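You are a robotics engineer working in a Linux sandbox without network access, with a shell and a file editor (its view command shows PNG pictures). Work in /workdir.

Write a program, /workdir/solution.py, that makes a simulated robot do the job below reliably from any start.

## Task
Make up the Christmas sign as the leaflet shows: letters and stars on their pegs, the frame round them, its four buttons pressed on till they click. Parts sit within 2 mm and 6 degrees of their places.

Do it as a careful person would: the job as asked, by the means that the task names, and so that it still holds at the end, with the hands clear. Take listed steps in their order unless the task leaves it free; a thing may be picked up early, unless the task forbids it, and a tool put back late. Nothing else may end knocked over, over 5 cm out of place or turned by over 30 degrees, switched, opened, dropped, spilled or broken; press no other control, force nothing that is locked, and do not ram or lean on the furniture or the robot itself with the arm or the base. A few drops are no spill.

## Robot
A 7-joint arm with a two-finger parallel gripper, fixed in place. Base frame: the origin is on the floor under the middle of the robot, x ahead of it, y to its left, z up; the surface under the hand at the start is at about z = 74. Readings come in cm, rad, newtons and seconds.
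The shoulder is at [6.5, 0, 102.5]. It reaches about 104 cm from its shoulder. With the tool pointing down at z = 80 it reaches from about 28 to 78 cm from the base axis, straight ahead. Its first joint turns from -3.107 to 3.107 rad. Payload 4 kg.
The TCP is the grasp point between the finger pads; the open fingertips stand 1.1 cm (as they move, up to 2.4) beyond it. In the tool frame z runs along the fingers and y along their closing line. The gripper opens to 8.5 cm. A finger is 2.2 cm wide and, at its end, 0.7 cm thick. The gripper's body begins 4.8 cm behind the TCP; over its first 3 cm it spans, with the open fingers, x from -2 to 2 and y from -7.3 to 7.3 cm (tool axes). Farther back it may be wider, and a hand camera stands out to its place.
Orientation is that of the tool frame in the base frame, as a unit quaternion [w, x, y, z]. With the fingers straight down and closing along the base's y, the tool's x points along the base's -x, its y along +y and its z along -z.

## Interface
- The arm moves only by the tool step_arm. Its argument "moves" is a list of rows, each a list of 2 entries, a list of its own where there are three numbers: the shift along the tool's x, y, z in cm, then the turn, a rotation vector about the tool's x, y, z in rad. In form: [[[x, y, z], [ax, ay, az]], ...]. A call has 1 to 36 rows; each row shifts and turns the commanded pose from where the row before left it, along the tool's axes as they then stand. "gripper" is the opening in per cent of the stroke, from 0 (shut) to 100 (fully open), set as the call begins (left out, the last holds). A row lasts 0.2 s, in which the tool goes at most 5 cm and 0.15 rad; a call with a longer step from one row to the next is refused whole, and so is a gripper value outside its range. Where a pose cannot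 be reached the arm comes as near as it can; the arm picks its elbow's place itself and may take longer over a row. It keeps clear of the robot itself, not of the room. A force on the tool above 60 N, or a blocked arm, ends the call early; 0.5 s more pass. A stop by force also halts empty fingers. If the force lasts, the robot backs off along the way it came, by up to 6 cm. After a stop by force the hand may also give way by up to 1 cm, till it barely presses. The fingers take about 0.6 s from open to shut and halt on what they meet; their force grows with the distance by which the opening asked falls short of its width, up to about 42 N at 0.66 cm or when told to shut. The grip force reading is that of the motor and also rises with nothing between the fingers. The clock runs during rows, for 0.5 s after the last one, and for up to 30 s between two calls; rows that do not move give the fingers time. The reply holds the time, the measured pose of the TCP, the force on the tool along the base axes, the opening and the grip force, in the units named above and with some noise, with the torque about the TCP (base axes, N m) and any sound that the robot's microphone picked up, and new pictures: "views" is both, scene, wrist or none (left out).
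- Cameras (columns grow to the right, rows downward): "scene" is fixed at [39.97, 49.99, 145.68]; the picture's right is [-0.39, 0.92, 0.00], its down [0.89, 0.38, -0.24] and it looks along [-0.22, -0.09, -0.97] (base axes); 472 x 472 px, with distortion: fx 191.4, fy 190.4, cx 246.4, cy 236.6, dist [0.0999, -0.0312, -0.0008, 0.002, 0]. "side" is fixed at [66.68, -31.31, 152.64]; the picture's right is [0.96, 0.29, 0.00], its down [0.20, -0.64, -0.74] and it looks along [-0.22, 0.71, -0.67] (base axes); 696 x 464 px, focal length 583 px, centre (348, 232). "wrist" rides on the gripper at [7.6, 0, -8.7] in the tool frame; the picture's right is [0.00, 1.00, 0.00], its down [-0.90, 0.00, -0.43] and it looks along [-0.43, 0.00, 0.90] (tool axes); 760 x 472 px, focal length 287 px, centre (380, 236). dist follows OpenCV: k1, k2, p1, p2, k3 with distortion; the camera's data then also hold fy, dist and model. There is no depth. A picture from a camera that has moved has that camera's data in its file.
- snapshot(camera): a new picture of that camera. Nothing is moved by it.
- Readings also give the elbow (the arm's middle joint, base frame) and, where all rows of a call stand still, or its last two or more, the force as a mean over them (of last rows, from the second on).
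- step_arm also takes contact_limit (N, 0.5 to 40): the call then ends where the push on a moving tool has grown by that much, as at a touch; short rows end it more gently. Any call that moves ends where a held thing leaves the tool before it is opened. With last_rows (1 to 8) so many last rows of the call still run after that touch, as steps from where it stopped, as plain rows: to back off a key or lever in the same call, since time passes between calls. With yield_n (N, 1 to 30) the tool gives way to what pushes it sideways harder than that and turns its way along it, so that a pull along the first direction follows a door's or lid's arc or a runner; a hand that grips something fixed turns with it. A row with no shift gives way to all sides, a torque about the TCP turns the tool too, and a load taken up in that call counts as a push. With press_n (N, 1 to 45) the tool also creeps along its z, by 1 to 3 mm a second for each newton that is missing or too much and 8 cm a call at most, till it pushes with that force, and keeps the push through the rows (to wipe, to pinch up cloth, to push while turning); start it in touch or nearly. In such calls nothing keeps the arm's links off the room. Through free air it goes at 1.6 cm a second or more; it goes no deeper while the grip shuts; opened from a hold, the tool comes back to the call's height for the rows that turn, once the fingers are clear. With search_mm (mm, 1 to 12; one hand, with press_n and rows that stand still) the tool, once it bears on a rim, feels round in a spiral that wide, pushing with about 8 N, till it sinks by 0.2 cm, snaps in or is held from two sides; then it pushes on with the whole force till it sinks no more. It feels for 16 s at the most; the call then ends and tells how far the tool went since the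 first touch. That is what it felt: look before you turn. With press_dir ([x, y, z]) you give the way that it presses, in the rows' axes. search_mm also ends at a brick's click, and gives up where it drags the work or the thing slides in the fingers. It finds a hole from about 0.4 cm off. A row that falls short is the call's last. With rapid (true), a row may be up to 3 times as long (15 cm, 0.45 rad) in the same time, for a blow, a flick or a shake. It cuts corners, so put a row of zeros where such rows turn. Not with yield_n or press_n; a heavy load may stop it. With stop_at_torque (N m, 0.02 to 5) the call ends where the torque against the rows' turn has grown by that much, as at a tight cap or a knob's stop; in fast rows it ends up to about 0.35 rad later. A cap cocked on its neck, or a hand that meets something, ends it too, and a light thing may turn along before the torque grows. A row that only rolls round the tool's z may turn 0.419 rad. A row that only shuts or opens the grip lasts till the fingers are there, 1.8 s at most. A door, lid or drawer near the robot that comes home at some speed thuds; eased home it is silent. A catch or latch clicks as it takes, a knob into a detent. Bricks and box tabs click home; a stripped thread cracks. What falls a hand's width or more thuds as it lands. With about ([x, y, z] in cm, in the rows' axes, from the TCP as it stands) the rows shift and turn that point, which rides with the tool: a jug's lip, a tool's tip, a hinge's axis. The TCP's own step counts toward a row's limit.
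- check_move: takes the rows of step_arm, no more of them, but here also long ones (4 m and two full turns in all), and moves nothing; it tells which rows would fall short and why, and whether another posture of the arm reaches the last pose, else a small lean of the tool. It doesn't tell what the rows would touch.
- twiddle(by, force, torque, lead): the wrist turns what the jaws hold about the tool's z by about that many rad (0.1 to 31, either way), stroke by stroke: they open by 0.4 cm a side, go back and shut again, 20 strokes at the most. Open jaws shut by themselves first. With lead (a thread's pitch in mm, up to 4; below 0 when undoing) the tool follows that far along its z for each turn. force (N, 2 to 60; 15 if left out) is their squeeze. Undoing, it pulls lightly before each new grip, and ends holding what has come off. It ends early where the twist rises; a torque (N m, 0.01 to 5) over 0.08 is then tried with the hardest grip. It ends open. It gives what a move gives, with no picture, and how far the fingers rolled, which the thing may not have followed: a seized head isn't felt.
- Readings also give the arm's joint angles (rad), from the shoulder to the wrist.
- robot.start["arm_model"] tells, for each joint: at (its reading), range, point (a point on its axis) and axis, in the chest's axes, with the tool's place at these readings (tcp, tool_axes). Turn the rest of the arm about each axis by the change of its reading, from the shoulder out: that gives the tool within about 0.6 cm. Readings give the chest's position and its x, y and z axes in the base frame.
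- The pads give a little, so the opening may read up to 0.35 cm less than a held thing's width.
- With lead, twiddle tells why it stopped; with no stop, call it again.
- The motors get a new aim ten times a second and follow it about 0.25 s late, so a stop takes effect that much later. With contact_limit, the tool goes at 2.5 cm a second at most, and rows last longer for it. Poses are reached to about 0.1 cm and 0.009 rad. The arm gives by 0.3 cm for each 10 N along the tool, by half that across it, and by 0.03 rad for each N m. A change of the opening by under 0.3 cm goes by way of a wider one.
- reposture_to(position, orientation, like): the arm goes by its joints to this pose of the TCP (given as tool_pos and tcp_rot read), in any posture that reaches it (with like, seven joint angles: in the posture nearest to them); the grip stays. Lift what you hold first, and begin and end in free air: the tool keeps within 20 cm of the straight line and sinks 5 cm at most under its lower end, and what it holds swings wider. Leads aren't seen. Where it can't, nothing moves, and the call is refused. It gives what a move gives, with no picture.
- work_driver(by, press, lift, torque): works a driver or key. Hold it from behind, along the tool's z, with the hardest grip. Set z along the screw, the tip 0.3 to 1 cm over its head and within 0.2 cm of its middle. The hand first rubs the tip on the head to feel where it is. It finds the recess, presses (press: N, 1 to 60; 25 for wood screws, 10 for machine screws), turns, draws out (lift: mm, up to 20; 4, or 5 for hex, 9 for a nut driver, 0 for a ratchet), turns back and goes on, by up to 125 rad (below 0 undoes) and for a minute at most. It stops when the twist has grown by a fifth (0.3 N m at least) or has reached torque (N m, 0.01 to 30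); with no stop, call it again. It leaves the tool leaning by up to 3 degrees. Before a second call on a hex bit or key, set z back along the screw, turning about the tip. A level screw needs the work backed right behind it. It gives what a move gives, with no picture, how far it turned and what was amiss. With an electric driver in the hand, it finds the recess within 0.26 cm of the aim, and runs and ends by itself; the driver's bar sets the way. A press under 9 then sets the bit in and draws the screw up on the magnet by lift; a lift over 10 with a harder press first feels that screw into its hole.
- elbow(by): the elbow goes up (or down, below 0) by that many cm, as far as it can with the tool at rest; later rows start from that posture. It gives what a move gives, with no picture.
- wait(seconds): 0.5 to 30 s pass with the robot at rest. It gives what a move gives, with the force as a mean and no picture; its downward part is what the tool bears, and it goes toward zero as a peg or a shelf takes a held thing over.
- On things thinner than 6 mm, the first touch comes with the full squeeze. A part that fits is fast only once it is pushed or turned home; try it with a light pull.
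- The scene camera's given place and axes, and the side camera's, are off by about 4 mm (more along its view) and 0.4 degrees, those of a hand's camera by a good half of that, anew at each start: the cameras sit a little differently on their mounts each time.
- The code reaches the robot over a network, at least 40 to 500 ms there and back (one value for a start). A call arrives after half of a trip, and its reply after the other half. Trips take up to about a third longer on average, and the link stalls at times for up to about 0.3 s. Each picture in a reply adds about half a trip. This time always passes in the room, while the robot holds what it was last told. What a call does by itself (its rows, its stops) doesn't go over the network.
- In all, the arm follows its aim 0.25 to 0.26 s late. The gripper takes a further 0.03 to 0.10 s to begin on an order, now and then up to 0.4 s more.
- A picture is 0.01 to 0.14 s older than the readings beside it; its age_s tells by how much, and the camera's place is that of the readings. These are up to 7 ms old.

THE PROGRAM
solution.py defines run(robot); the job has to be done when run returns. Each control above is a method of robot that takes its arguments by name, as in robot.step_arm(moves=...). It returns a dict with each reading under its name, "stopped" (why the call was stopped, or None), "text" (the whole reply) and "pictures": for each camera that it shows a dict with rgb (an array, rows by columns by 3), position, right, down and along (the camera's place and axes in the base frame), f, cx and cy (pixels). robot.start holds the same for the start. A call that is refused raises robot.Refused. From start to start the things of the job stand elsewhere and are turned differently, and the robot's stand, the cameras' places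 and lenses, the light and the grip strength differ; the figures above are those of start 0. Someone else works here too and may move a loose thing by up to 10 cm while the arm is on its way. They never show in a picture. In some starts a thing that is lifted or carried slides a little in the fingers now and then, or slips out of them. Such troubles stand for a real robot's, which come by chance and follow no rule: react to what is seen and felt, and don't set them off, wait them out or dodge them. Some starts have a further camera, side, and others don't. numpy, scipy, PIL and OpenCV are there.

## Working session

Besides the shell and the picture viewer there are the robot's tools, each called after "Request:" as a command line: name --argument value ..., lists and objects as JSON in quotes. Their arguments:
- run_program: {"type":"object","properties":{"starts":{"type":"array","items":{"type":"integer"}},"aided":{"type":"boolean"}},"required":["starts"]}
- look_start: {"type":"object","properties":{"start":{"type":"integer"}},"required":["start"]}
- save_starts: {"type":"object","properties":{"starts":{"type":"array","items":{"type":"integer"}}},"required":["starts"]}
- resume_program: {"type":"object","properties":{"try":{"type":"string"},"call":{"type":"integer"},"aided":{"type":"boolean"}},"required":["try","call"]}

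Start 0 reads:
t: 0.0
tool_pos: [12.64, 44.21, 107.06]
tcp_rot: [0.0, 0.0, 1.0, 0.0]
contact_force: [0.0, 0.3, 0.5]
torque: [-0.02, -0.01, -0.02]
opening: 8.49
grip_force: 0.0
joint angles: [1.484, 0.326, 0.094, 1.382, -0.031, 1.435, 1.751]
elbow: [7.76, 13.59, 142.33]
chest position: [0.02, -0.02, 102.49]
chest axes: [[1.0, 0.0, 0.0], [0.0, 1.0, 0.0], [0.0, 0.0, 1.0]]
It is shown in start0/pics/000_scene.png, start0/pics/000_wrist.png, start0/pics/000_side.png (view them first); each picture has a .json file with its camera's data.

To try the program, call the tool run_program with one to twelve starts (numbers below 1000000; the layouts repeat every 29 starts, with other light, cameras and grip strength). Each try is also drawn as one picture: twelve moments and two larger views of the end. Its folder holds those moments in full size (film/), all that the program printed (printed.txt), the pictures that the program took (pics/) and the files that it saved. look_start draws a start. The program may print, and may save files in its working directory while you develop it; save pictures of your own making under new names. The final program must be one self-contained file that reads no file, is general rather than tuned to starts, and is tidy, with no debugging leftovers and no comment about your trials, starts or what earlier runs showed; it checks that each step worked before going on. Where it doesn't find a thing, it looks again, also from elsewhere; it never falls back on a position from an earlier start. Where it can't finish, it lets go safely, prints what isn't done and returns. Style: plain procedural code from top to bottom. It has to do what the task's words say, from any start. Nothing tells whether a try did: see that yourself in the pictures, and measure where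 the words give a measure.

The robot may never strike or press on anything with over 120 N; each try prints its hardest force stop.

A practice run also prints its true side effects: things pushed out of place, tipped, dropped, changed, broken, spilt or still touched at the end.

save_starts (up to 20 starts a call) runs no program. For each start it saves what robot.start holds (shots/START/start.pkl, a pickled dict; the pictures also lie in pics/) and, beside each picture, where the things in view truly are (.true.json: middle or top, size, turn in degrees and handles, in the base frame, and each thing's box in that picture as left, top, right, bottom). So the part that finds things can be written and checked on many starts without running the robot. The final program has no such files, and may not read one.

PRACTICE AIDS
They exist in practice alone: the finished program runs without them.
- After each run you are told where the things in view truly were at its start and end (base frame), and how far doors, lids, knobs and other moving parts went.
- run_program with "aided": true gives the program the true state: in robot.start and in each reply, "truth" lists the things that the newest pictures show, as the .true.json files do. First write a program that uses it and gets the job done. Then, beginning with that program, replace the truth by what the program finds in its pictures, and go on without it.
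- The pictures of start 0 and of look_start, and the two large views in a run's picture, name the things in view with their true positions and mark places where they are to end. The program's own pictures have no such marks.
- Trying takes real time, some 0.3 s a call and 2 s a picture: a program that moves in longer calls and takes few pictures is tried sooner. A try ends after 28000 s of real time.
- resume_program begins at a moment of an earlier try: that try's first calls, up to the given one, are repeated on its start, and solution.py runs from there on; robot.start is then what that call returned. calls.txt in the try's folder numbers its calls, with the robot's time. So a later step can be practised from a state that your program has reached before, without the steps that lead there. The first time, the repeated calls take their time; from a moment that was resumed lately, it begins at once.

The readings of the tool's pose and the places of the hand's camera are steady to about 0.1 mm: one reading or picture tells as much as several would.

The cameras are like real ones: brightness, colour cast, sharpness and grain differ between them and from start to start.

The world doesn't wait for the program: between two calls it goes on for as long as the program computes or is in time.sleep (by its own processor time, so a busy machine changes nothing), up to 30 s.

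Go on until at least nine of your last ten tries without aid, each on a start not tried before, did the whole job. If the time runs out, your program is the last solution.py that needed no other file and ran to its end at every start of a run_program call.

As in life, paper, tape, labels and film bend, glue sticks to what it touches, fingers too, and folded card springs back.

```bash
cd /workdir; ls -laR . | head -60; cat start0/pics/*.json; nproc; free -g; python3 -V; pip list 2>/dev/null
```

```text
.:
total 16
drwxr-xr-x  4 agent agent 4096 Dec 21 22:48 .
drwxr-xr-x 22 root  root  4096 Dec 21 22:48 ..
drwxr-xr-x  2 agent agent 4096 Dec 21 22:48 pics
drwxr-xr-x  3 agent agent 4096 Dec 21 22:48 start0

./pics:
total 8
drwxr-xr-x 2 agent agent 4096 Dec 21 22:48 .
drwxr-xr-x 4 agent agent 4096 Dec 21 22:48 ..

./start0:
total 12
drwxr-xr-x 3 agent agent 4096 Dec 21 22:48 .
drwxr-xr-x 4 agent agent 4096 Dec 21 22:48 ..
drwxr-xr-x 2 agent agent 4096 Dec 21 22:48 pics

./start0/pics:
total 1292
drwxr-xr-x 2 agent agent   4096 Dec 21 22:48 .
drwxr-xr-x 3 agent agent   4096 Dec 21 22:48 ..
-rw-r--r-- 1 agent agent    272 Jan  1  1970 000_scene.json
-rw-r--r-- 1 agent agent 326427 Jan  1  1970 000_scene.png
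-rw-r--r-- 1 agent agent    196 Jan  1  1970 000_side.json
-rw-r--r-- 1 agent agent 488424 Jan  1  1970 000_side.png
-rw-r--r-- 1 agent agent    189 Jan  1  1970 000_wrist.json
-rw-r--r-- 1 agent agent 483075 Jan  1  1970 000_wrist.png
{"position": [39.97, 49.99, 145.68], "right": [-0.3945, 0.9189, 0.0], "down": [0.8922, 0.383, -0.2393], "along": [-0.2198, -0.0944, -0.971], "f": 191.4, "cx": 246.4, "cy": 236.6, "fy": 190.4, "dist": [0.0999, -0.0312, -0.0008, 0.002, 0], "model": "radial", "age_s": 0.111}{"position": [66.68, -31.31, 152.64], "right": [0.9568, 0.2906, 0.0], "down": [0.1953, -0.6432, -0.7404], "along": [-0.2152, 0.7084, -0.6722], "f": 582.9, "cx": 348.0, "cy": 232.0, "age_s": 0.105}{"position": [4.98, 44.07, 115.89], "right": [-0.0001, 1.0, 0.001], "down": [0.9024, -0.0002, 0.431], "along": [0.431, 0.001, -0.9024], "f": 286.9, "cx": 380.0, "cy": 236.0, "age_s": 0.095}2
               total        used        free      shared  buff/cache   available
Mem:               3           0           3           0           0           3
Swap:              0           0           0
Python 3.13.15
```

View /workdir/start0/pics/000_scene.png

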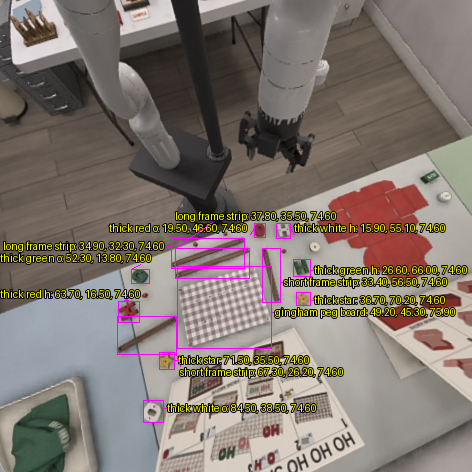

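View /workdir/start0/pics/000_wrist.png

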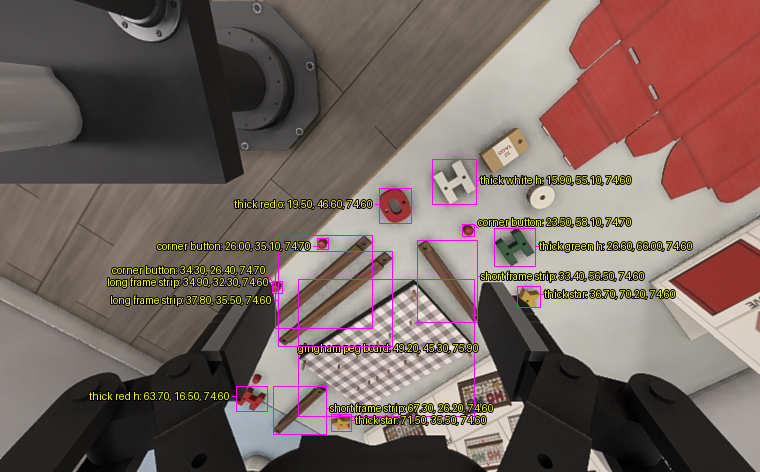

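View /workdir/start0/pics/000_side.png

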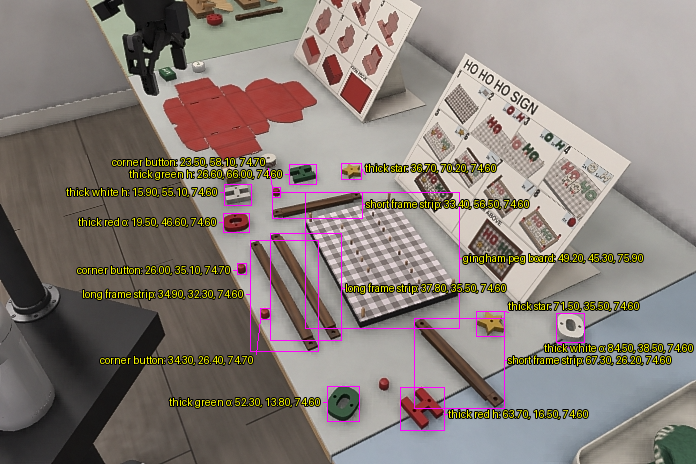

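Request:
save_starts --starts '[0,1,2,3,4,5,6,7,8,9,10,11,12,13,14]'

```text
shots/0: start.pkl, pics/000_scene.true.json, pics/000_wrist.true.json, pics/000_side.true.json
shots/1: start.pkl, pics/000_scene.true.json, pics/000_wrist.true.json, pics/000_side.true.json
shots/2: start.pkl, pics/000_scene.true.json, pics/000_wrist.true.json, pics/000_side.true.json
shots/3: start.pkl, pics/000_scene.true.json, pics/000_wrist.true.json, pics/000_side.true.json
shots/4: start.pkl, pics/000_scene.true.json, pics/000_wrist.true.json, pics/000_side.true.json
shots/5: start.pkl, pics/000_scene.true.json, pics/000_wrist.true.json, pics/000_side.true.json
shots/6: start.pkl, pics/000_scene.true.json, pics/000_wrist.true.json, pics/000_side.true.json
shots/7: start.pkl, pics/000_scene.true.json, pics/000_wrist.true.json, pics/000_side.true.json
shots/8: start.pkl, pics/000_scene.true.json, pics/000_wrist.true.json, pics/000_side.true.json
shots/9: start.pkl, pics/000_scene.true.json, pics/000_wrist.true.json, pics/000_side.true.json
shots/10: start.pkl, pics/000_scene.true.json, pics/000_wrist.true.json, pics/000_side.true.json
shots/11: start.pkl, pics/000_scene.true.json, pics/000_wrist.true.json, pics/000_side.true.json
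shots/12: start.pkl, pics/000_scene.true.json, pics/000_wrist.true.json, pics/000_side.true.json
shots/13: start.pkl, pics/000_scene.true.json, pics/000_wrist.true.json, pics/000_side.true.json
shots/14: start.pkl, pics/000_scene.true.json, pics/000_wrist.true.json, pics/000_side.true.json
```

```bash
cd /workdir; ls -R shots | head -40; cat shots/0/pics/*side.true.json; python3 -c "
import cv2, scipy, numpy, PIL; print(cv2.__version__, scipy.__version__, numpy.__version__, PIL.__version__)"; ls /usr/local/lib/python3*/site-packages
```

```text
shots:
0
1
10
11
12
13
14
2
3
4
5
6
7
8
9

shots/0:
pics
start.pkl

shots/0/pics:
000_scene.json
000_scene.png
000_scene.true.json
000_side.json
000_side.png
000_side.true.json
000_wrist.json
000_wrist.png
000_wrist.true.json

shots/1:
pics
start.pkl

shots/1/pics:
000_scene.json
000_scene.png
000_scene.true.json
```

Request:
save_starts --starts '[15,16,17,18,19,20,21,22,23,24,25,26,27,28]'

```text
shots/15: start.pkl, pics/000_scene.true.json, pics/000_wrist.true.json, pics/000_side.true.json
shots/16: start.pkl, pics/000_scene.true.json, pics/000_wrist.true.json, pics/000_side.true.json
shots/17: start.pkl, pics/000_scene.true.json, pics/000_wrist.true.json, pics/000_side.true.json
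shots/18: start.pkl, pics/000_scene.true.json, pics/000_wrist.true.json, pics/000_side.true.json
shots/19: start.pkl, pics/000_scene.true.json, pics/000_wrist.true.json, pics/000_side.true.json
shots/20: start.pkl, pics/000_scene.true.json, pics/000_wrist.true.json, pics/000_side.true.json
shots/21: start.pkl, pics/000_scene.true.json, pics/000_wrist.true.json, pics/000_side.true.json
shots/22: start.pkl, pics/000_scene.true.json, pics/000_wrist.true.json, pics/000_side.true.json
shots/23: start.pkl, pics/000_scene.true.json, pics/000_wrist.true.json, pics/000_side.true.json
shots/24: start.pkl, pics/000_scene.true.json, pics/000_wrist.true.json, pics/000_side.true.json
shots/25: start.pkl, pics/000_scene.true.json, pics/000_wrist.true.json, pics/000_side.true.json
shots/26: start.pkl, pics/000_scene.true.json, pics/000_wrist.true.json, pics/000_side.true.json
shots/27: start.pkl, pics/000_scene.true.json, pics/000_wrist.true.json, pics/000_side.true.json
shots/28: start.pkl, pics/000_scene.true.json, pics/000_wrist.true.json, pics/000_side.true.json
```

```bash
cd /workdir; python3 -c "
import pickle
s=pickle.load(open('shots/0/start.pkl','rb'))
for k,v in s.items():
    if k=='pictures':
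        for c,p in v.items(): print(c,{a:(b if a!='rgb' else b.shape) for a,b in p.items()})
    else: print(k,v)
"
python3 -c "
import cv2
im=cv2.imread('shots/0/pics/000_side.png')
cv2.imwrite('/tmp/a.png',cv2.resize(im[40:320,380:640],None,fx=4,fy=4,interpolation=cv2.INTER_CUBIC))
"
```

```text
stopped None
text t: 0.0
tool_pos: [12.64, 44.21, 107.06]
tcp_rot: [0.0, 0.0, 1.0, 0.0]
contact_force: [0.0, 0.3, 0.5]
torque: [-0.02, -0.01, -0.02]
opening: 8.49
grip_force: 0.0
joint angles: [1.484, 0.326, 0.094, 1.382, -0.031, 1.435, 1.751]
elbow: [7.76, 13.59, 142.33]
chest position: [0.02, -0.02, 102.49]
chest axes: [[1.0, 0.0, 0.0], [0.0, 1.0, 0.0], [0.0, 0.0, 1.0]]
t 0.0
tool_pos [12.64, 44.21, 107.06]
tcp_rot [0.0, 0.0, 1.0, 0.0]
contact_force [0.0, 0.3, 0.5]
torque [-0.02, -0.01, -0.02]
opening 8.49
grip_force 0.0
joint angles [1.484, 0.326, 0.094, 1.382, -0.031, 1.435, 1.751]
elbow [7.76, 13.59, 142.33]
chest position [0.02, -0.02, 102.49]
chest axes [[1.0, 0.0, 0.0], [0.0, 1.0, 0.0], [0.0, 0.0, 1.0]]
scene {'position': array([ 39.97,  49.99, 145.68]), 'right': array([-0.3945,  0.9189,  0.    ]), 'down': array([ 0.8922,  0.383 , -0.2393]), 'along': array([-0.2198, -0.0944, -0.971 ]), 'f': 191.4, 'cx': 246.4, 'cy': 236.6, 'fy': 190.4, 'dist': array([ 0.0999, -0.0312, -0.0008,  0.002 ,  0.    ]), 'model': 'radial', 'age_s': 0.111, 'rgb': (472, 472, 3)}
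wrist {'position': array([  4.98,  44.07, 115.89]), 'right': array([-1.e-04,  1.e+00,  1.e-03]), 'down': array([ 9.024e-01, -2.000e-04,  4.310e-01]), 'along': array([ 0.431 ,  0.001 , -0.9024]), 'f': 286.9, 'cx': 380.0, 'cy': 236.0, 'age_s': 0.095, 'rgb': (472, 760, 3)}
side {'position': array([ 66.68, -31.31, 152.64]), 'right': array([0.9568, 0.2906, 0.    ]), 'down': array([ 0.1953, -0.6432, -0.7404]), 'along': array([-0.2152,  0.7084, -0.6722]), 'f': 582.9, 'cx': 348.0, 'cy': 232.0, 'age_s': 0.105, 'rgb': (464, 696, 3)}
arm_model {'at': [1.48423, 0.32638, 0.09477, 1.3823, -0.03072, 1.43414, 1.75126], 'range': [[-3.05433, 3.05433], [-2.19911, 2.19911], [-3.05433, 3.05433], [0.03491, 2.53073], [-3.05433, 3.05433], [-2.04204, 2.04204], [-3.05433, 3.05433]], 'point': [[6.0, 0.0, -12.84], [6.54, -0.05, 0.0], [7.75, 6.62, 19.93], [7.71, 13.45, 39.84], [10.79, 33.87, 36.98], [12.66, 44.2, 35.54], [12.64, 44.21, 18.79]], 'axis': [[0.0, 0.0, 1.0], [-0.9963, 0.0865, 0.0], [-0.0277, -0.3194, -0.9472], [-0.984, 0.1754, -0.0303], [-0.1779, -0.9746, 0.1361], [-0.9837, 0.1796, 0.0001], [0.0, -0.0002, 1.0]], 'slides': [False, False, False, False, False, False, False], 'tcp': [12.64, 44.21, 4.59], 'tool_axes': [[-1.0, 0.0, 0.0], [0.0, 1.0, 0.0002], [0.0, 0.0002, -1.0]]}
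```

View /tmp/a.png

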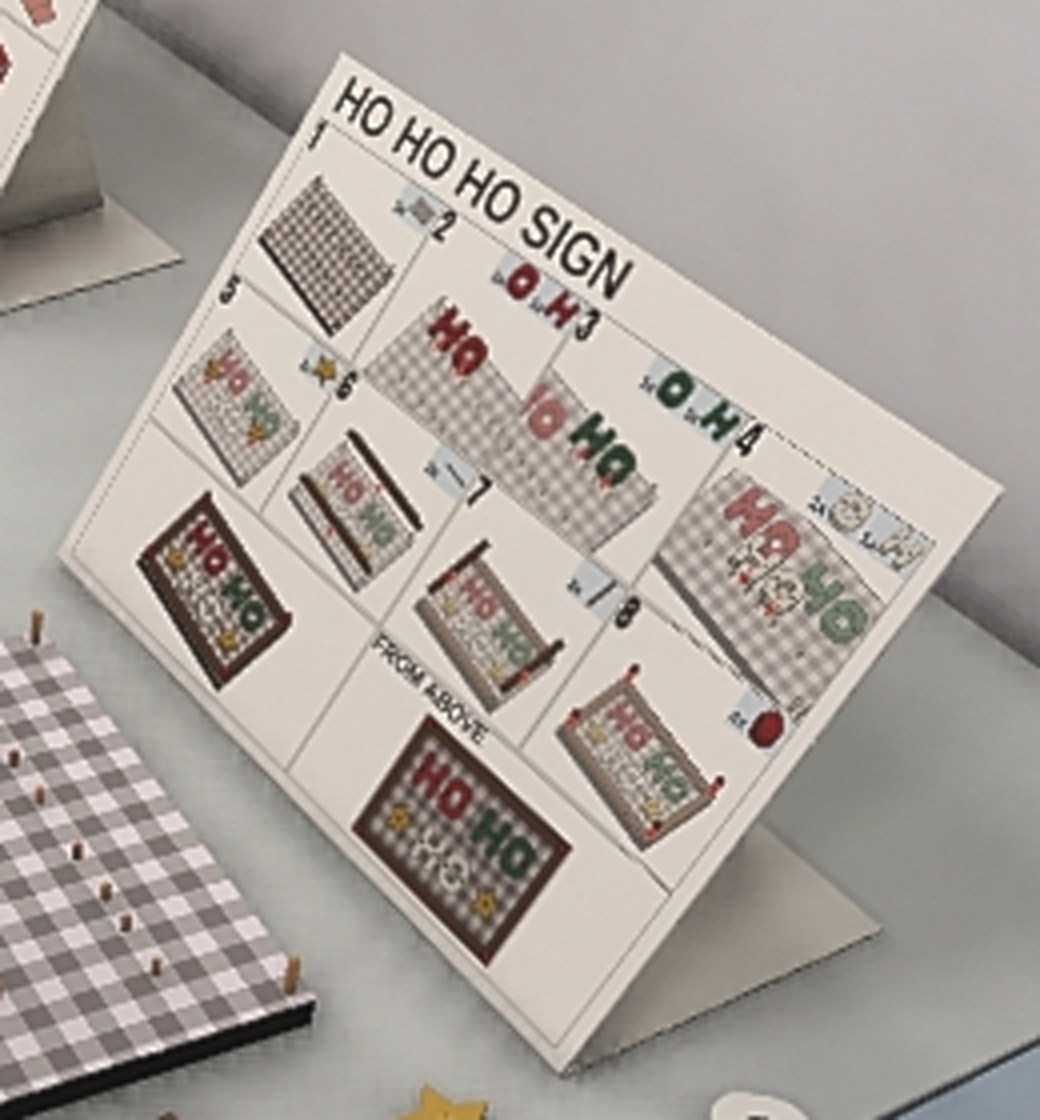

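```bash
cd /workdir; python3 -c "
import cv2, numpy as np
for cam in ['side','scene','wrist']:
    for k in range(0,29,6):
        ims=[]
        for i in range(k,k+6):
            im=cv2.imread(f'shots/{i%29}/pics/000_{cam}.png')
            im=cv2.resize(im,(696,464)) if cam!='scene' else im
            cv2.putText(im,str(i),(5,25),0,1,(0,255,255),2)
            ims.append(im)
        cv2.imwrite(f'/tmp/m_{cam}_{k}.png',np.vstack([np.hstack(ims[:3]),np.hstack(ims[3:])]))
"
python3 -c "
import pickle,json
for i in range(29):
    s=pickle.load(open(f'shots/{i}/start.pkl','rb'))
    T={}
    for c in s['pictures']:
        for t in json.load(open(f'shots/{i}/pics/000_{c}.true.json'))['things']:
            T[(t['name'],tuple(t['centre']))]=t
    b=[t for t in T.values() if 'board' in t['name']][0]
    print(i,s['tool_pos'],s['tcp_rot'],s['chest position'],b['centre'],b['yaw'],b['size'],b['foot_top_z'],len(T),{c:(p['rgb'].shape[:2],p['f'],list(p['position'])) for c,p in s['pictures'].items()}.__repr__().replace('np.float64',''))
"
```

```text
0 [12.64, 44.21, 107.06] [0.0, 0.0, 1.0, 0.0] [0.02, -0.02, 102.49] [49.2, 45.3, 75.9] -51.0 [28.0, 19.0, 3.9] [74.0, 77.9] 16 {'scene': ((472, 472), 191.4, [(39.97), (49.99), (145.68)]), 'wrist': ((472, 760), 286.9, [(4.98), (44.07), (115.89)]), 'side': ((464, 696), 582.9, [(66.68), (-31.31), (152.64)])}
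1 [0.41, 45.98, 103.57] [0.0, 0.0, 1.0, 0.0] [-0.0, 0.01, 102.47] [49.3, 49.4, 75.9] -45.0 [28.0, 19.0, 3.9] [74.0, 77.9] 16 {'scene': ((472, 472), 193.1, [(39.98), (64.97), (145.68)]), 'wrist': ((472, 760), 286.9, [(-7.18), (46.16), (112.4)]), 'side': ((464, 696), 604.6, [(46.67), (-24.26), (150.75)])}
2 [25.33, 38.4, 107.4] [0.0, 0.0, 1.0, 0.0] [0.01, 0.0, 102.49] [46.7, 43.1, 75.9] -44.0 [28.0, 19.0, 3.9] [74.0, 77.9] 16 {'scene': ((472, 472), 191.4, [(39.99), (64.94), (129.69)]), 'wrist': ((472, 760), 286.9, [(17.64), (38.45), (116.24)]), 'side': ((464, 696), 637.4, [(66.94), (-32.68), (138.42)])}
3 [23.16, 37.37, 106.56] [0.0, 0.0, 1.0, 0.0] [-0.0, 0.01, 102.46] [45.3, 48.3, 75.9] -44.0 [28.0, 19.0, 3.9] [74.0, 77.9] 16 {'scene': ((472, 472), 211.4, [(5.07), (64.96), (129.71)]), 'wrist': ((472, 760), 286.9, [(15.75), (37.35), (115.41)]), 'side': ((464, 696), 588.6, [(56.64), (-23.42), (156.06)])}
4 [38.69, 24.88, 108.47] [0.0, 0.0, 1.0, 0.0] [-0.01, -0.0, 102.47] [46.0, 42.5, 75.9] -47.0 [28.0, 19.0, 3.9] [74.0, 77.9] 16 {'scene': ((472, 472), 230.2, [(22.01), (-64.89), (129.77)]), 'wrist': ((472, 760), 286.9, [(30.99), (25.01), (117.29)]), 'side': ((464, 696), 545.6, [(-32.8), (42.59), (149.31)])}
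5 [45.61, -5.98, 104.67] [0.001, 0.001, 1.0, 0.0] [0.02, -0.0, 102.48] [47.9, 35.5, 75.9] -47.0 [28.0, 19.0, 3.9] [74.0, 77.9] 16 {'scene': ((472, 472), 191.5, [(5.02), (64.92), (145.7)]), 'wrist': ((472, 760), 286.9, [(37.96), (-6.07), (113.48)]), 'side': ((464, 696), 611.8, [(-28.48), (41.9), (162.38)])}
6 [23.63, 39.45, 106.46] [0.0, 0.0, 1.0, 0.0] [0.01, -0.02, 102.48] [49.1, 37.0, 75.9] -49.0 [28.0, 19.0, 3.9] [74.0, 77.9] 16 {'scene': ((472, 472), 232.4, [(39.98), (-49.9), (145.72)]), 'wrist': ((472, 760), 286.9, [(15.96), (39.27), (115.29)]), 'side': ((464, 696), 548.6, [(65.27), (-38.56), (138.39)])}
7 [43.31, -0.43, 105.32] [0.001, 0.001, 1.0, 0.0] [-0.01, -0.0, 102.48] [52.5, 34.0, 75.9] -46.0 [28.0, 19.0, 3.9] [74.0, 77.9] 16 {'scene': ((472, 472), 213.2, [(5.06), (64.94), (145.71)]), 'wrist': ((472, 760), 286.9, [(35.61), (-0.28), (114.15)]), 'side': ((464, 696), 574.5, [(-21.42), (65.37), (138.42)])}
8 [31.16, 33.82, 103.98] [0.0, 0.0, 1.0, 0.0] [0.0, 0.01, 102.5] [42.7, 43.5, 75.9] -48.0 [28.0, 19.0, 3.9] [74.0, 77.9] 16 {'scene': ((472, 472), 217.3, [(22.03), (-64.89), (145.74)]), 'wrist': ((472, 760), 286.9, [(23.66), (33.98), (112.8)]), 'side': ((464, 696), 637.4, [(35.76), (-40.91), (142.94)])}
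9 [42.14, 18.43, 106.88] [0.0, 0.0, 1.0, 0.0] [-0.0, 0.0, 102.49] [55.8, 31.1, 75.9] -53.0 [28.0, 19.0, 3.9] [74.0, 77.9] 16 {'scene': ((472, 472), 193.1, [(22.01), (-49.89), (145.76)]), 'wrist': ((472, 760), 286.9, [(34.67), (18.31), (115.67)]), 'side': ((464, 696), 569.2, [(-20.8), (50.18), (146.32)])}
10 [35.98, 28.64, 100.3] [0.0, 0.0, 1.0, 0.0] [-0.02, -0.01, 102.48] [46.4, 40.5, 75.9] -38.0 [28.0, 19.0, 3.9] [74.0, 77.9] 16 {'scene': ((472, 472), 208.0, [(40.02), (-64.9), (129.73)]), 'wrist': ((472, 760), 286.9, [(28.45), (28.76), (109.09)]), 'side': ((464, 696), 632.0, [(-39.75), (59.2), (143.7)])}
11 [45.57, 6.09, 104.98] [0.0, 0.0, 1.0, 0.0] [-0.0, -0.0, 102.49] [55.6, 28.5, 75.9] -42.0 [28.0, 19.0, 3.9] [74.0, 77.9] 16 {'scene': ((472, 472), 206.3, [(5.08), (64.95), (145.71)]), 'wrist': ((472, 760), 286.9, [(38.19), (6.12), (113.81)]), 'side': ((464, 696), 594.9, [(-19.81), (51.65), (153.7)])}
12 [-0.54, 45.98, 99.73] [0.0, 0.0, 1.0, 0.0] [-0.02, -0.01, 102.49] [39.0, 40.8, 75.9] -45.0 [28.0, 19.0, 3.9] [74.0, 77.9] 16 {'scene': ((472, 472), 221.1, [(40.01), (-49.91), (145.72)]), 'wrist': ((472, 760), 286.9, [(-8.27), (45.95), (108.52)]), 'side': ((464, 696), 530.9, [(47.9), (-35.88), (147.48)])}
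13 [22.7, 36.54, 104.08] [0.0, 0.0, 1.0, 0.0] [-0.01, -0.01, 102.49] [56.2, 44.6, 75.9] -43.0 [28.0, 19.0, 3.9] [74.0, 77.9] 16 {'scene': ((472, 472), 212.1, [(39.99), (-49.9), (129.73)]), 'wrist': ((472, 760), 286.9, [(15.01), (36.69), (112.91)]), 'side': ((464, 696), 595.6, [(57.03), (-20.37), (162.12)])}
14 [54.11, 4.91, 100.48] [0.0, 0.0, 1.0, 0.0] [0.0, -0.01, 102.48] [56.5, 35.9, 75.9] -43.0 [28.0, 19.0, 3.9] [74.0, 77.9] 16 {'scene': ((472, 472), 219.6, [(22.06), (64.94), (129.71)]), 'wrist': ((472, 760), 286.9, [(46.7), (4.94), (109.29)]), 'side': ((464, 696), 540.9, [(-10.3), (47.02), (157.71)])}
15 [0.79, -45.98, 104.64] [0.0, 0.0, 1.0, 0.0] [0.01, 0.0, 102.48] [31.5, -50.0, 75.9] 180.0 [28.0, 19.0, 3.9] [74.0, 77.9] 16 {'scene': ((472, 472), 221.6, [(21.98), (-64.97), (145.68)]), 'wrist': ((472, 760), 286.9, [(-6.75), (-46.13), (113.46)]), 'side': ((464, 696), 637.4, [(102.33), (3.42), (139.26)])}
16 [31.04, 28.19, 107.38] [0.0, 0.0, 1.0, 0.0] [0.01, 0.0, 102.48] [51.1, 40.4, 75.9] -46.0 [28.0, 19.0, 3.9] [74.0, 77.9] 16 {'scene': ((472, 472), 232.3, [(22.04), (-49.91), (129.74)]), 'wrist': ((472, 760), 286.9, [(23.55), (28.32), (116.18)]), 'side': ((464, 696), 607.1, [(52.55), (-36.23), (147.71)])}
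17 [48.45, 24.6, 105.7] [0.0, 0.0, 1.0, 0.0] [-0.01, 0.0, 102.49] [48.9, 35.0, 75.9] -43.0 [28.0, 19.0, 3.9] [74.0, 77.9] 16 {'scene': ((472, 472), 199.0, [(40.0), (-64.88), (145.76)]), 'wrist': ((472, 760), 286.9, [(40.82), (24.48), (114.49)]), 'side': ((464, 696), 590.1, [(-19.48), (34.41), (158.56)])}
18 [22.3, 43.2, 100.24] [0.0, 0.0, 1.0, 0.0] [-0.0, 0.0, 102.48] [40.8, 42.9, 75.9] -48.0 [28.0, 19.0, 3.9] [74.0, 77.9] 16 {'scene': ((472, 472), 214.4, [(39.98), (-64.9), (129.72)]), 'wrist': ((472, 760), 286.9, [(14.81), (43.09), (109.04)]), 'side': ((464, 696), 637.4, [(8.78), (23.95), (182.88)])}
19 [40.9, 8.98, 108.88] [0.0, 0.0, 1.0, 0.0] [0.0, -0.02, 102.48] [34.3, 43.5, 75.9] -45.0 [28.0, 19.0, 3.9] [74.0, 77.9] 16 {'scene': ((472, 472), 191.4, [(5.06), (49.98), (129.7)]), 'wrist': ((472, 760), 286.9, [(33.34), (8.8), (117.72)]), 'side': ((464, 696), 529.5, [(-34.37), (63.24), (152.67)])}
20 [52.81, 12.77, 107.88] [0.0, 0.0, 1.0, 0.0] [-0.01, -0.0, 102.49] [53.6, 31.8, 75.9] 134.0 [28.0, 19.0, 3.9] [74.0, 77.9] 16 {'scene': ((472, 472), 194.2, [(40.0), (49.94), (145.68)]), 'wrist': ((472, 760), 286.9, [(45.33), (12.85), (116.66)]), 'side': ((464, 696), 637.4, [(84.16), (-40.45), (136.47)])}
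21 [10.65, 48.7, 100.69] [0.0, 0.0, 1.0, 0.0] [0.01, -0.0, 102.49] [50.4, 45.6, 75.9] -51.0 [28.0, 19.0, 3.9] [74.0, 77.9] 16 {'scene': ((472, 472), 204.0, [(39.99), (-64.89), (145.77)]), 'wrist': ((472, 760), 286.9, [(2.93), (48.72), (109.52)]), 'side': ((464, 696), 576.2, [(68.73), (-30.9), (135.71)])}
22 [31.49, 35.31, 104.1] [0.0, 0.0, 1.0, 0.0] [-0.01, 0.0, 102.49] [48.4, 36.3, 75.9] 141.0 [28.0, 19.0, 3.9] [74.0, 77.9] 16 {'scene': ((472, 472), 193.3, [(40.01), (-49.89), (129.75)]), 'wrist': ((472, 760), 286.9, [(23.82), (35.45), (112.91)]), 'side': ((464, 696), 542.0, [(78.61), (-38.5), (141.28)])}
23 [44.88, 30.65, 107.02] [0.0, 0.0, 1.0, 0.0] [0.0, -0.01, 102.48] [46.6, 40.4, 75.9] -43.0 [28.0, 19.0, 3.9] [74.0, 77.9] 16 {'scene': ((472, 472), 209.9, [(40.0), (-49.89), (129.75)]), 'wrist': ((472, 760), 286.9, [(37.45), (30.53), (115.85)]), 'side': ((464, 696), 612.1, [(61.04), (-42.52), (136.49)])}
24 [46.48, 28.16, 103.92] [0.0, 0.0, 1.0, 0.0] [0.0, 0.01, 102.49] [48.9, 32.9, 75.9] -92.0 [28.0, 19.0, 3.9] [74.0, 77.9] 16 {'scene': ((472, 472), 212.5, [(22.06), (-49.93), (145.71)]), 'wrist': ((472, 760), 286.9, [(38.78), (28.24), (112.71)]), 'side': ((464, 696), 635.5, [(5.22), (87.7), (163.44)])}
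25 [42.28, 16.01, 99.87] [0.0, 0.0, 1.0, 0.0] [0.0, -0.01, 102.48] [47.0, 33.9, 75.9] -46.0 [28.0, 19.0, 3.9] [74.0, 77.9] 16 {'scene': ((472, 472), 222.5, [(22.04), (64.95), (145.69)]), 'wrist': ((472, 760), 286.9, [(34.87), (15.99), (108.69)]), 'side': ((464, 696), 514.4, [(-9.16), (51.91), (164.26)])}
26 [22.58, 40.05, 106.17] [0.0, 0.0, 1.0, 0.0] [-0.0, 0.01, 102.49] [46.6, 43.4, 75.9] 136.0 [28.0, 19.0, 3.9] [74.0, 77.9] 16 {'scene': ((472, 472), 217.3, [(22.01), (64.96), (145.69)]), 'wrist': ((472, 760), 286.9, [(14.83), (40.08), (115.01)]), 'side': ((464, 696), 532.0, [(62.2), (-36.19), (146.07)])}
27 [34.38, 30.51, 102.23] [0.0, 0.0, 1.0, 0.0] [0.01, 0.01, 102.48] [46.4, 50.7, 75.9] -44.0 [28.0, 19.0, 3.9] [74.0, 77.9] 16 {'scene': ((472, 472), 193.5, [(22.01), (-49.88), (129.77)]), 'wrist': ((472, 760), 286.9, [(26.63), (30.52), (111.07)]), 'side': ((464, 696), 558.2, [(-24.36), (71.52), (153.4)])}
28 [20.16, 41.31, 103.62] [0.0, 0.0, 1.0, 0.0] [0.01, -0.0, 102.48] [45.0, 38.1, 75.9] -44.0 [28.0, 19.0, 3.9] [74.0, 77.9] 16 {'scene': ((472, 472), 222.7, [(40.02), (-49.9), (145.72)]), 'wrist': ((472, 760), 286.9, [(12.77), (41.38), (112.44)]), 'side': ((464, 696), 585.0, [(36.74), (-20.7), (161.96)])}
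```

View /tmp/m_side_0.png

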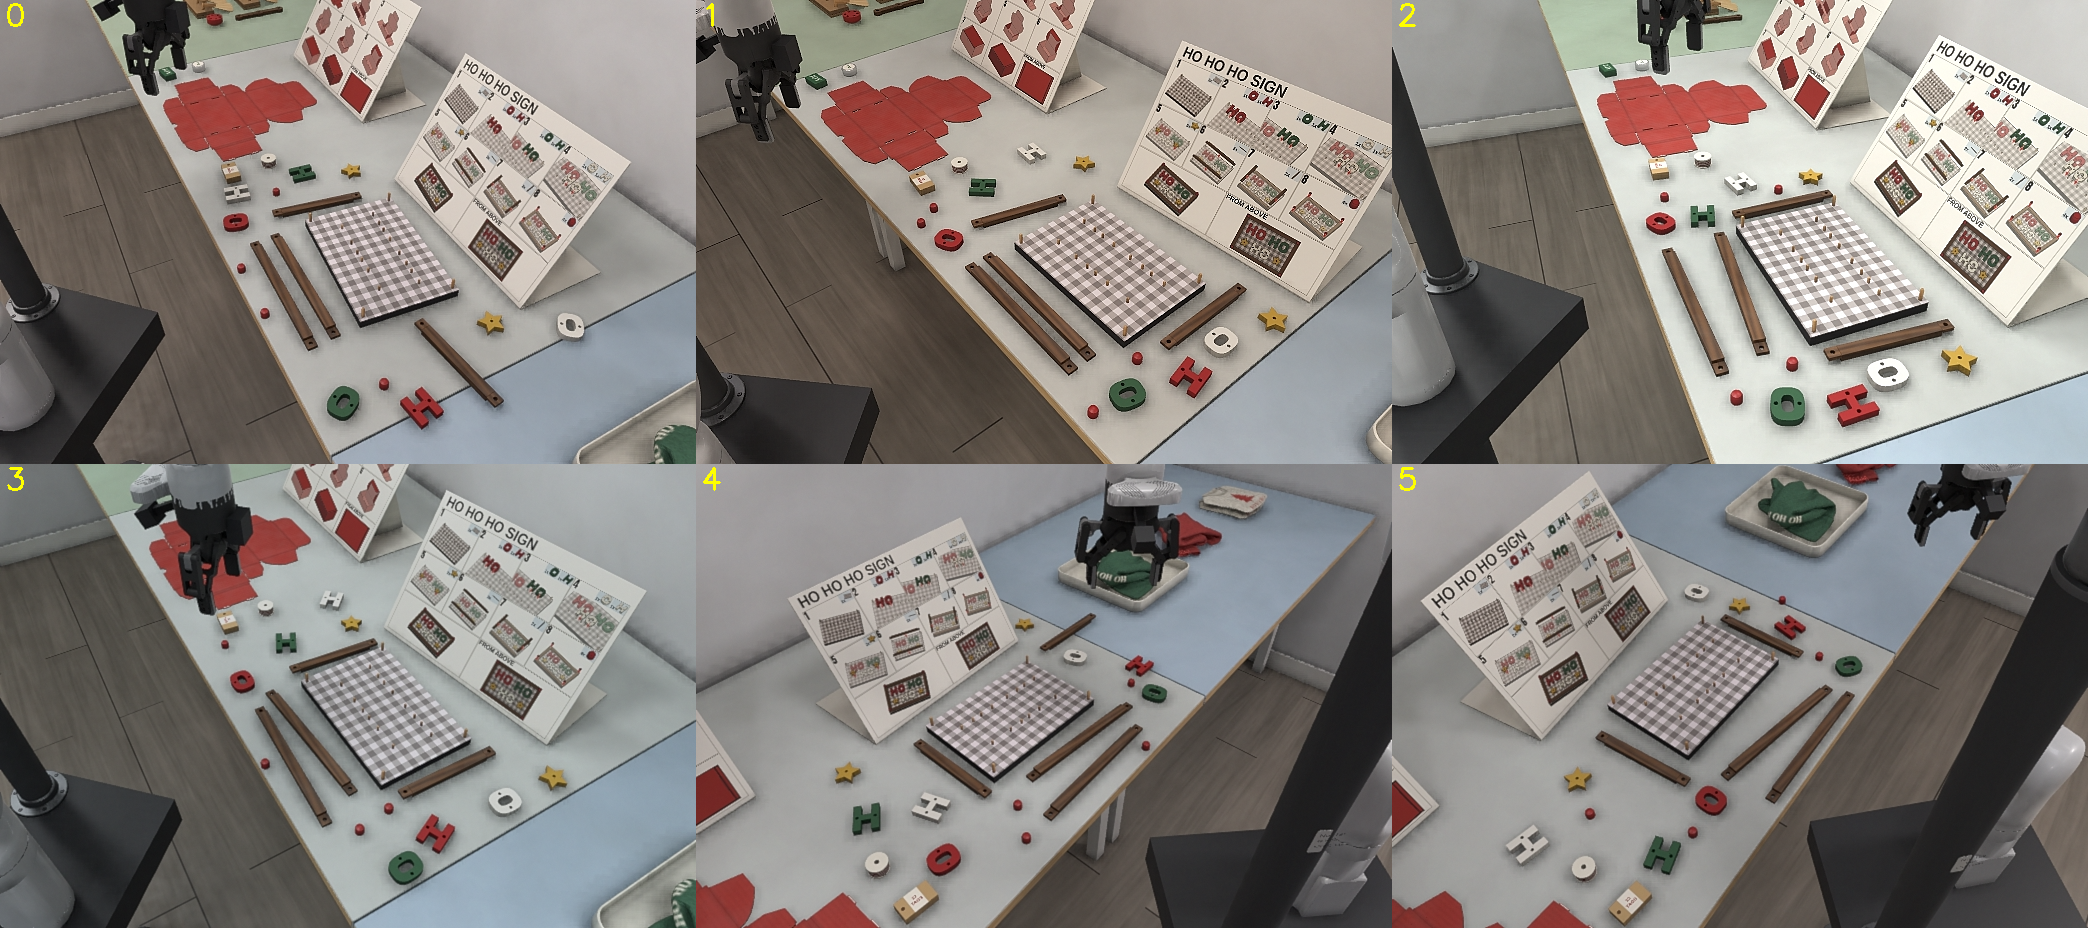

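```bash
cd /workdir; python3 -c "
import cv2, numpy as np
for n,ids in enumerate([range(6,18),list(range(18,29))+[0]]):
    ims=[]
    for i in ids:
        im=cv2.imread(f'shots/{i%29}/pics/000_side.png')
        im=cv2.resize(im,(522,348),interpolation=cv2.INTER_AREA)
        cv2.putText(im,str(i),(5,25),0,1,(0,255,255),2)
        ims.append(im)
    cv2.imwrite(f'/tmp/ms{n}.png',np.vstack([np.hstack(ims[:4]),np.hstack(ims[4:8]),np.hstack(ims[8:])]))
"
```

```text
(no output)
```

View /tmp/ms0.png

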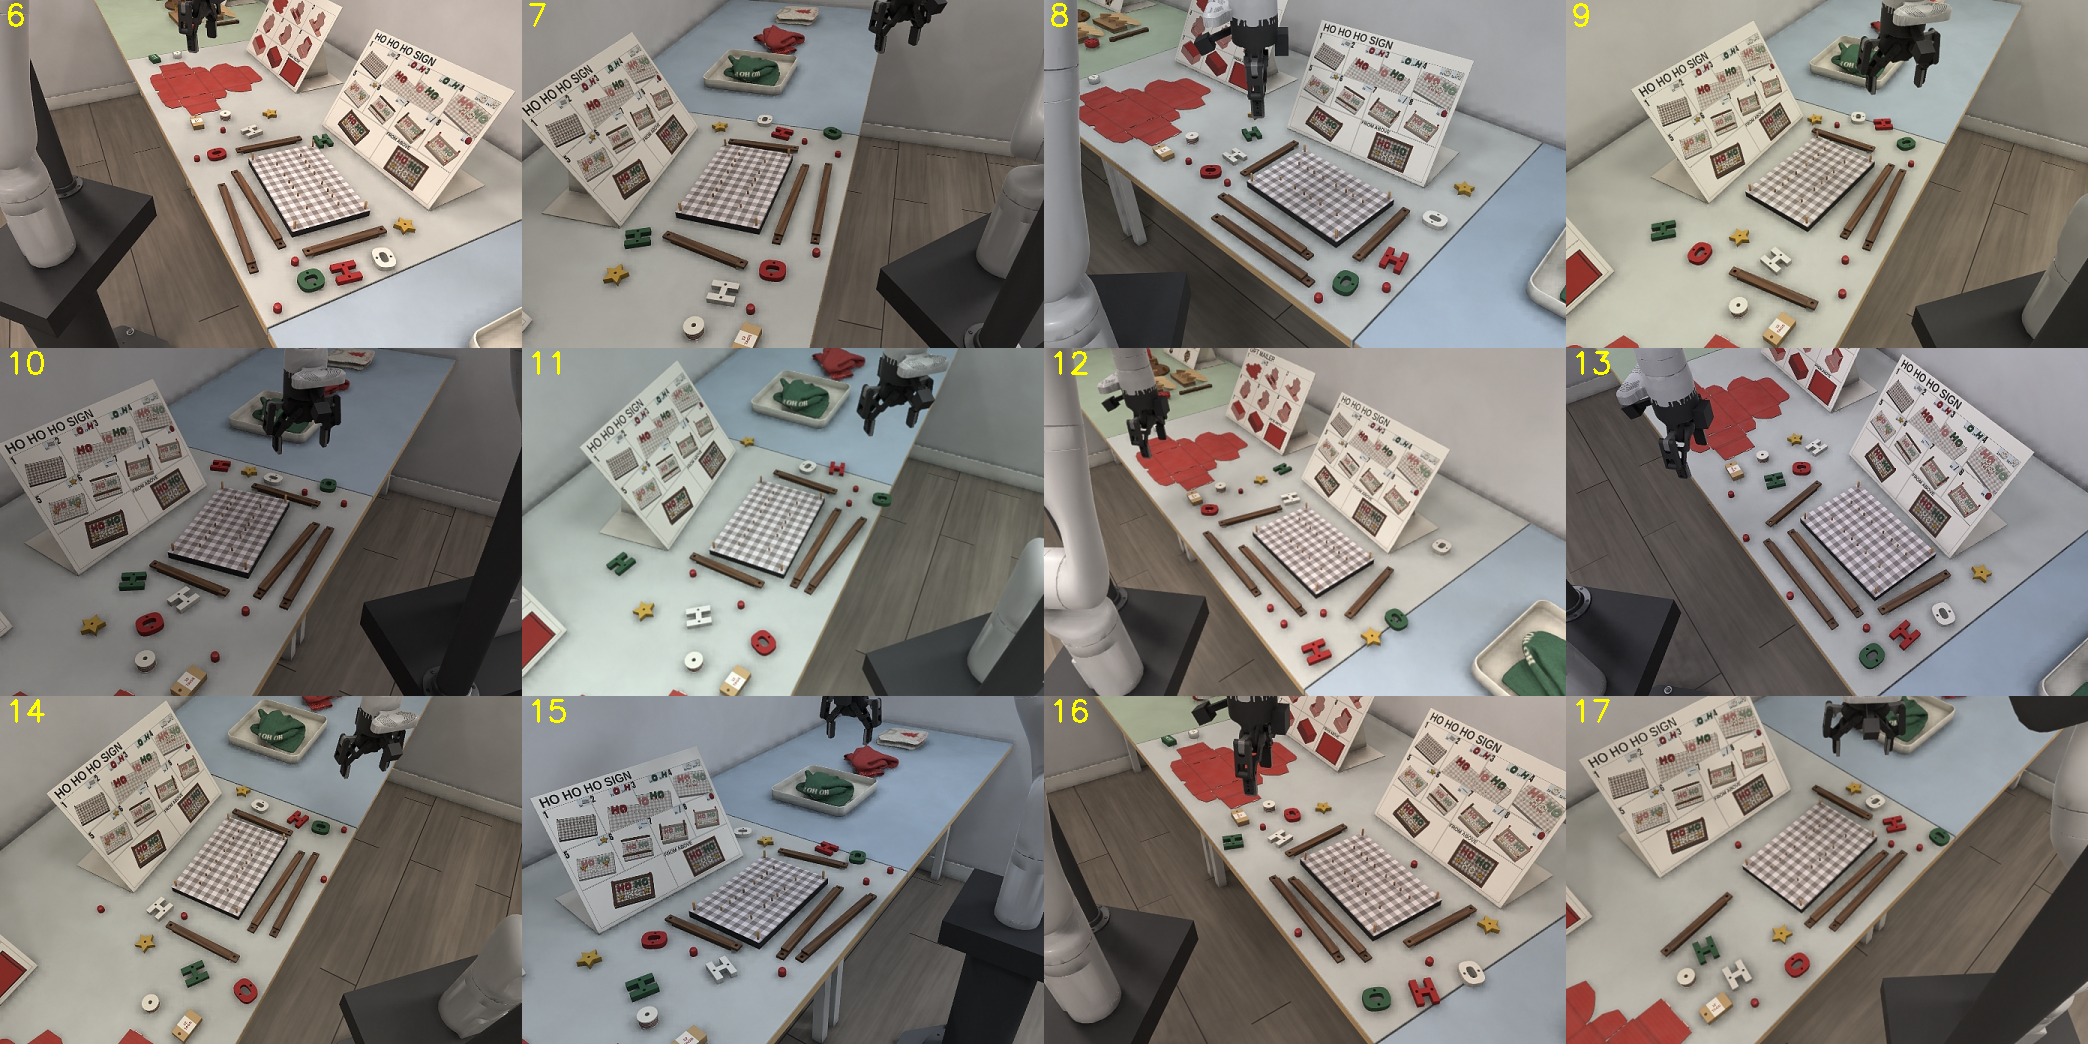

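View /tmp/ms1.png

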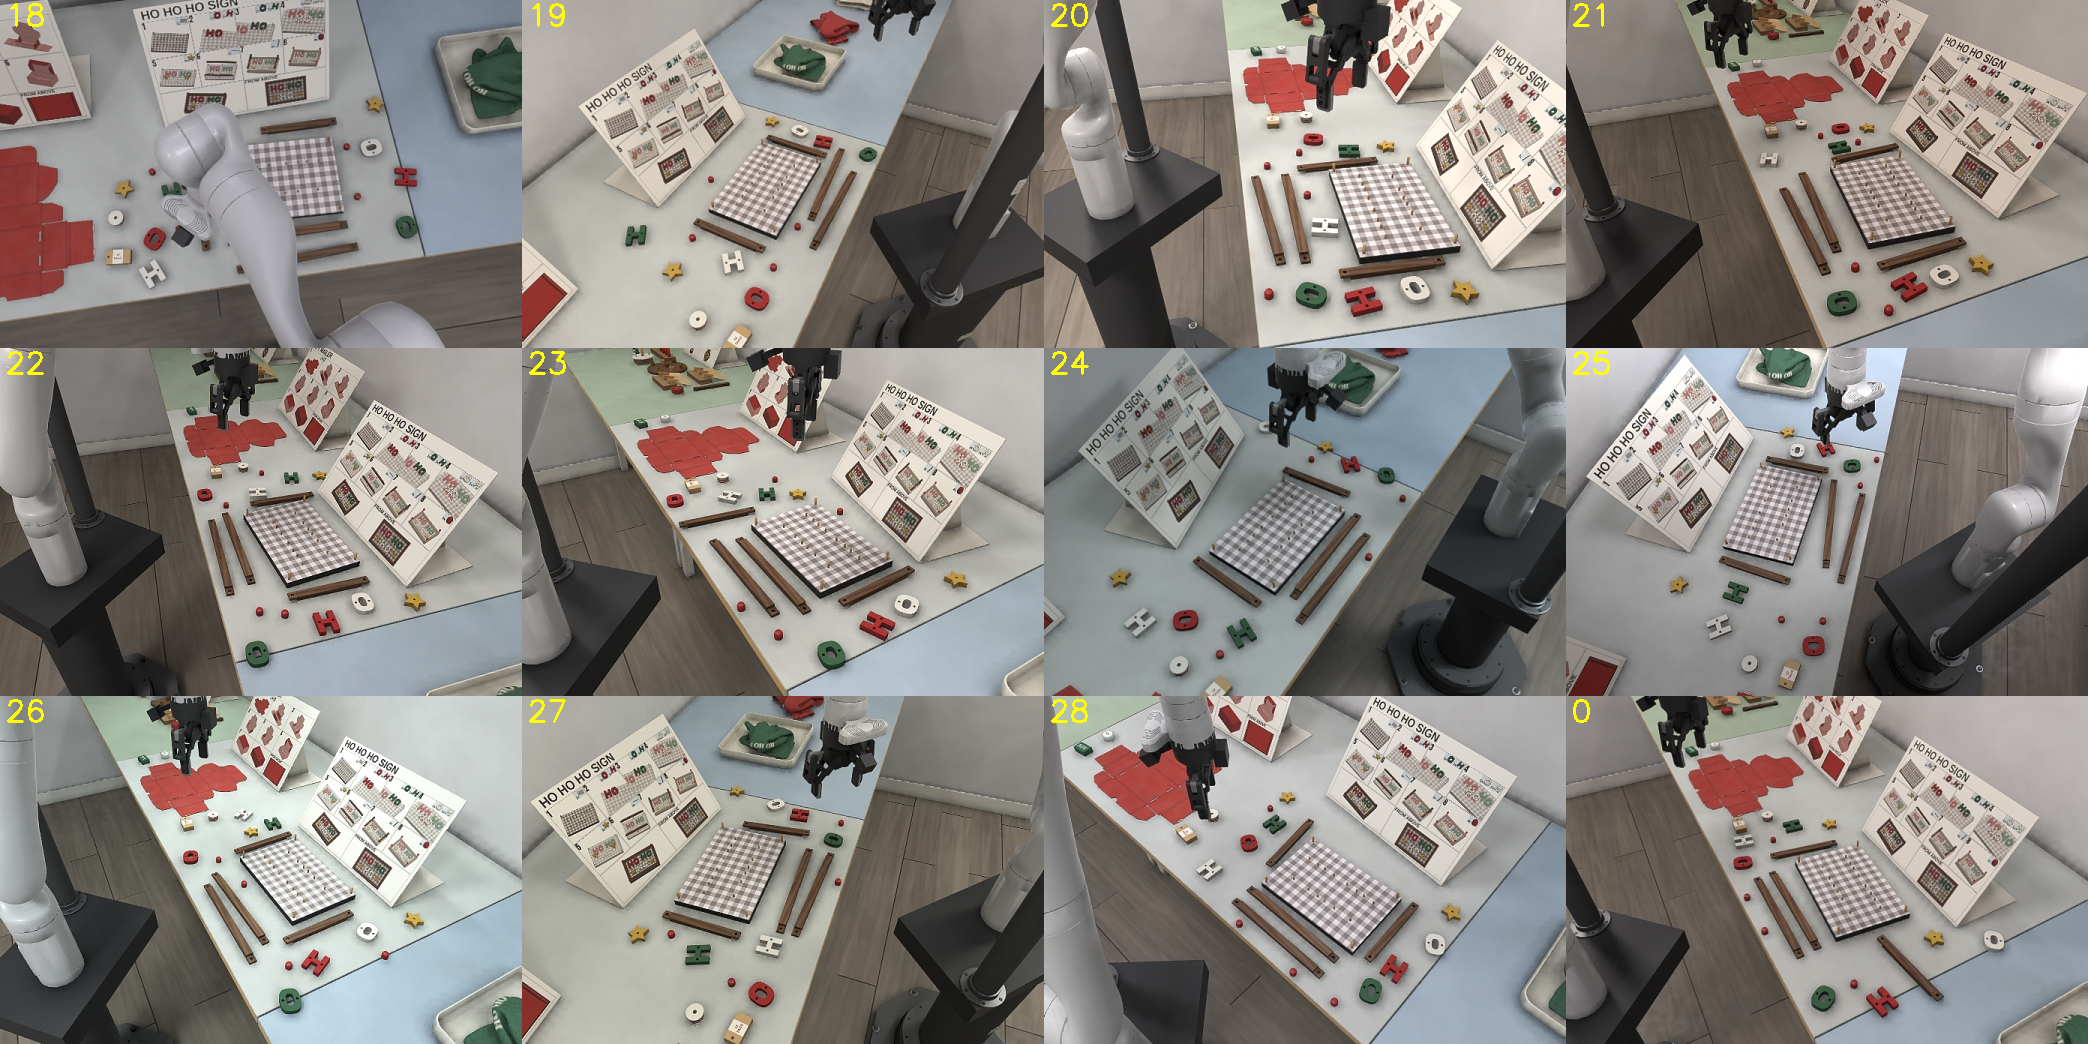

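```bash
mkdir -p /workdir/dev; cd /workdir; cat > dev/motion.py <<'EOF'
import numpy as np, pickle, json
from scipy.spatial.transform import Rotation as Rot

def rot_of(r):
    w,x,y,z=r["tcp_rot"]; return Rot.from_quat([x,y,z,w]).as_matrix()
def down(yaw,tilt=0.0):
    R=Rot.from_euler('z',yaw).as_matrix()@np.diag([-1.,1,-1])
    return R@Rot.from_euler('y',tilt).as_matrix()
def rows_to(p0,R0,p1,R1,step=4.5,turn=0.14):
    rv=Rot.from_matrix(R0.T@R1).as_rotvec()
    n=int(max(1,np.ceil(np.linalg.norm(p1-p0)/step),np.ceil(np.linalg.norm(rv)/turn)))
    rows=[];R=R0
    for i in range(n):
        rows.append([(R.T@(p1-p0)/n).tolist(),(rv/n).tolist()])
        R=R@Rot.from_rotvec(rv/n).as_matrix()
    return rows
class S: last=None; log=[]
def go(robot,p,R,**kw):
    r=S.last
    r=robot.step_arm(moves=rows_to(np.array(r['tool_pos']),rot_of(r),np.array(p,float),R),**kw)
    S.last=r
    print('go',np.round(p,2),'->',r['tool_pos'],r['tcp_rot'],r['t'],r['stopped'],r['contact_force'],r['opening'])
    S.log.append(r)
    return r
EOF
cat dev/motion.py > solution.py; cat >> solution.py <<'EOF'
def run(robot):
    S.last=robot.start
    print(json.dumps(robot.start['truth'])[:1500])
    b=np.array([49.2,45.3,76.0]); a=np.radians(39)
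    u=np.array([np.cos(a),np.sin(a),0]); v=np.array([-u[1],u[0],0]); z=np.array([0,0,1.])
    r=go(robot,b-8*u+22*z,down(a),views='wrist')
    print(r['text'])
    go(robot,b-5*u+22*z,down(a,0.9),views='wrist')
    go(robot,b+8*u+14*z+0*v,down(a,0.6),views='wrist')
    go(robot,b+10*u+12*z-8*v,down(a,0.5),views='wrist')
    go(robot,b+3*u+16*z,down(a,-0.44),views='wrist')
    go(robot,b+0*u+6*z,down(a,0),views='wrist')
    go(robot,b+0*u+5*z+8*v,down(a,0),views='wrist')
    go(robot,b+0*u+5*z-8*v,down(a,0),views='wrist')
    go(robot,[63.7,16.5,84],down(a,0))
    go(robot,[63.7,16.5,78],down(a,0),views='wrist')
    go(robot,[52.3,13.8,78],down(a,0),views='wrist')
    go(robot,[42,26,78],down(a,0),views='wrist')
    go(robot,[34.3,26.4,78],down(a,0),views='wrist')
    go(robot,[42,26,84],down(a,0))
    go(robot,[71.5,35.5,84],down(a,0))
    go(robot,[71.5,35.5,78],down(a,0),views='wrist')
    go(robot,[62,30,78],down(a,0),views='wrist')
    go(robot,[62,30,90],down(a,0),views='wrist',gripper=0)
    pickle.dump(S.log,open('log.pkl','wb'))
EOF
```

```text
(no output)
```

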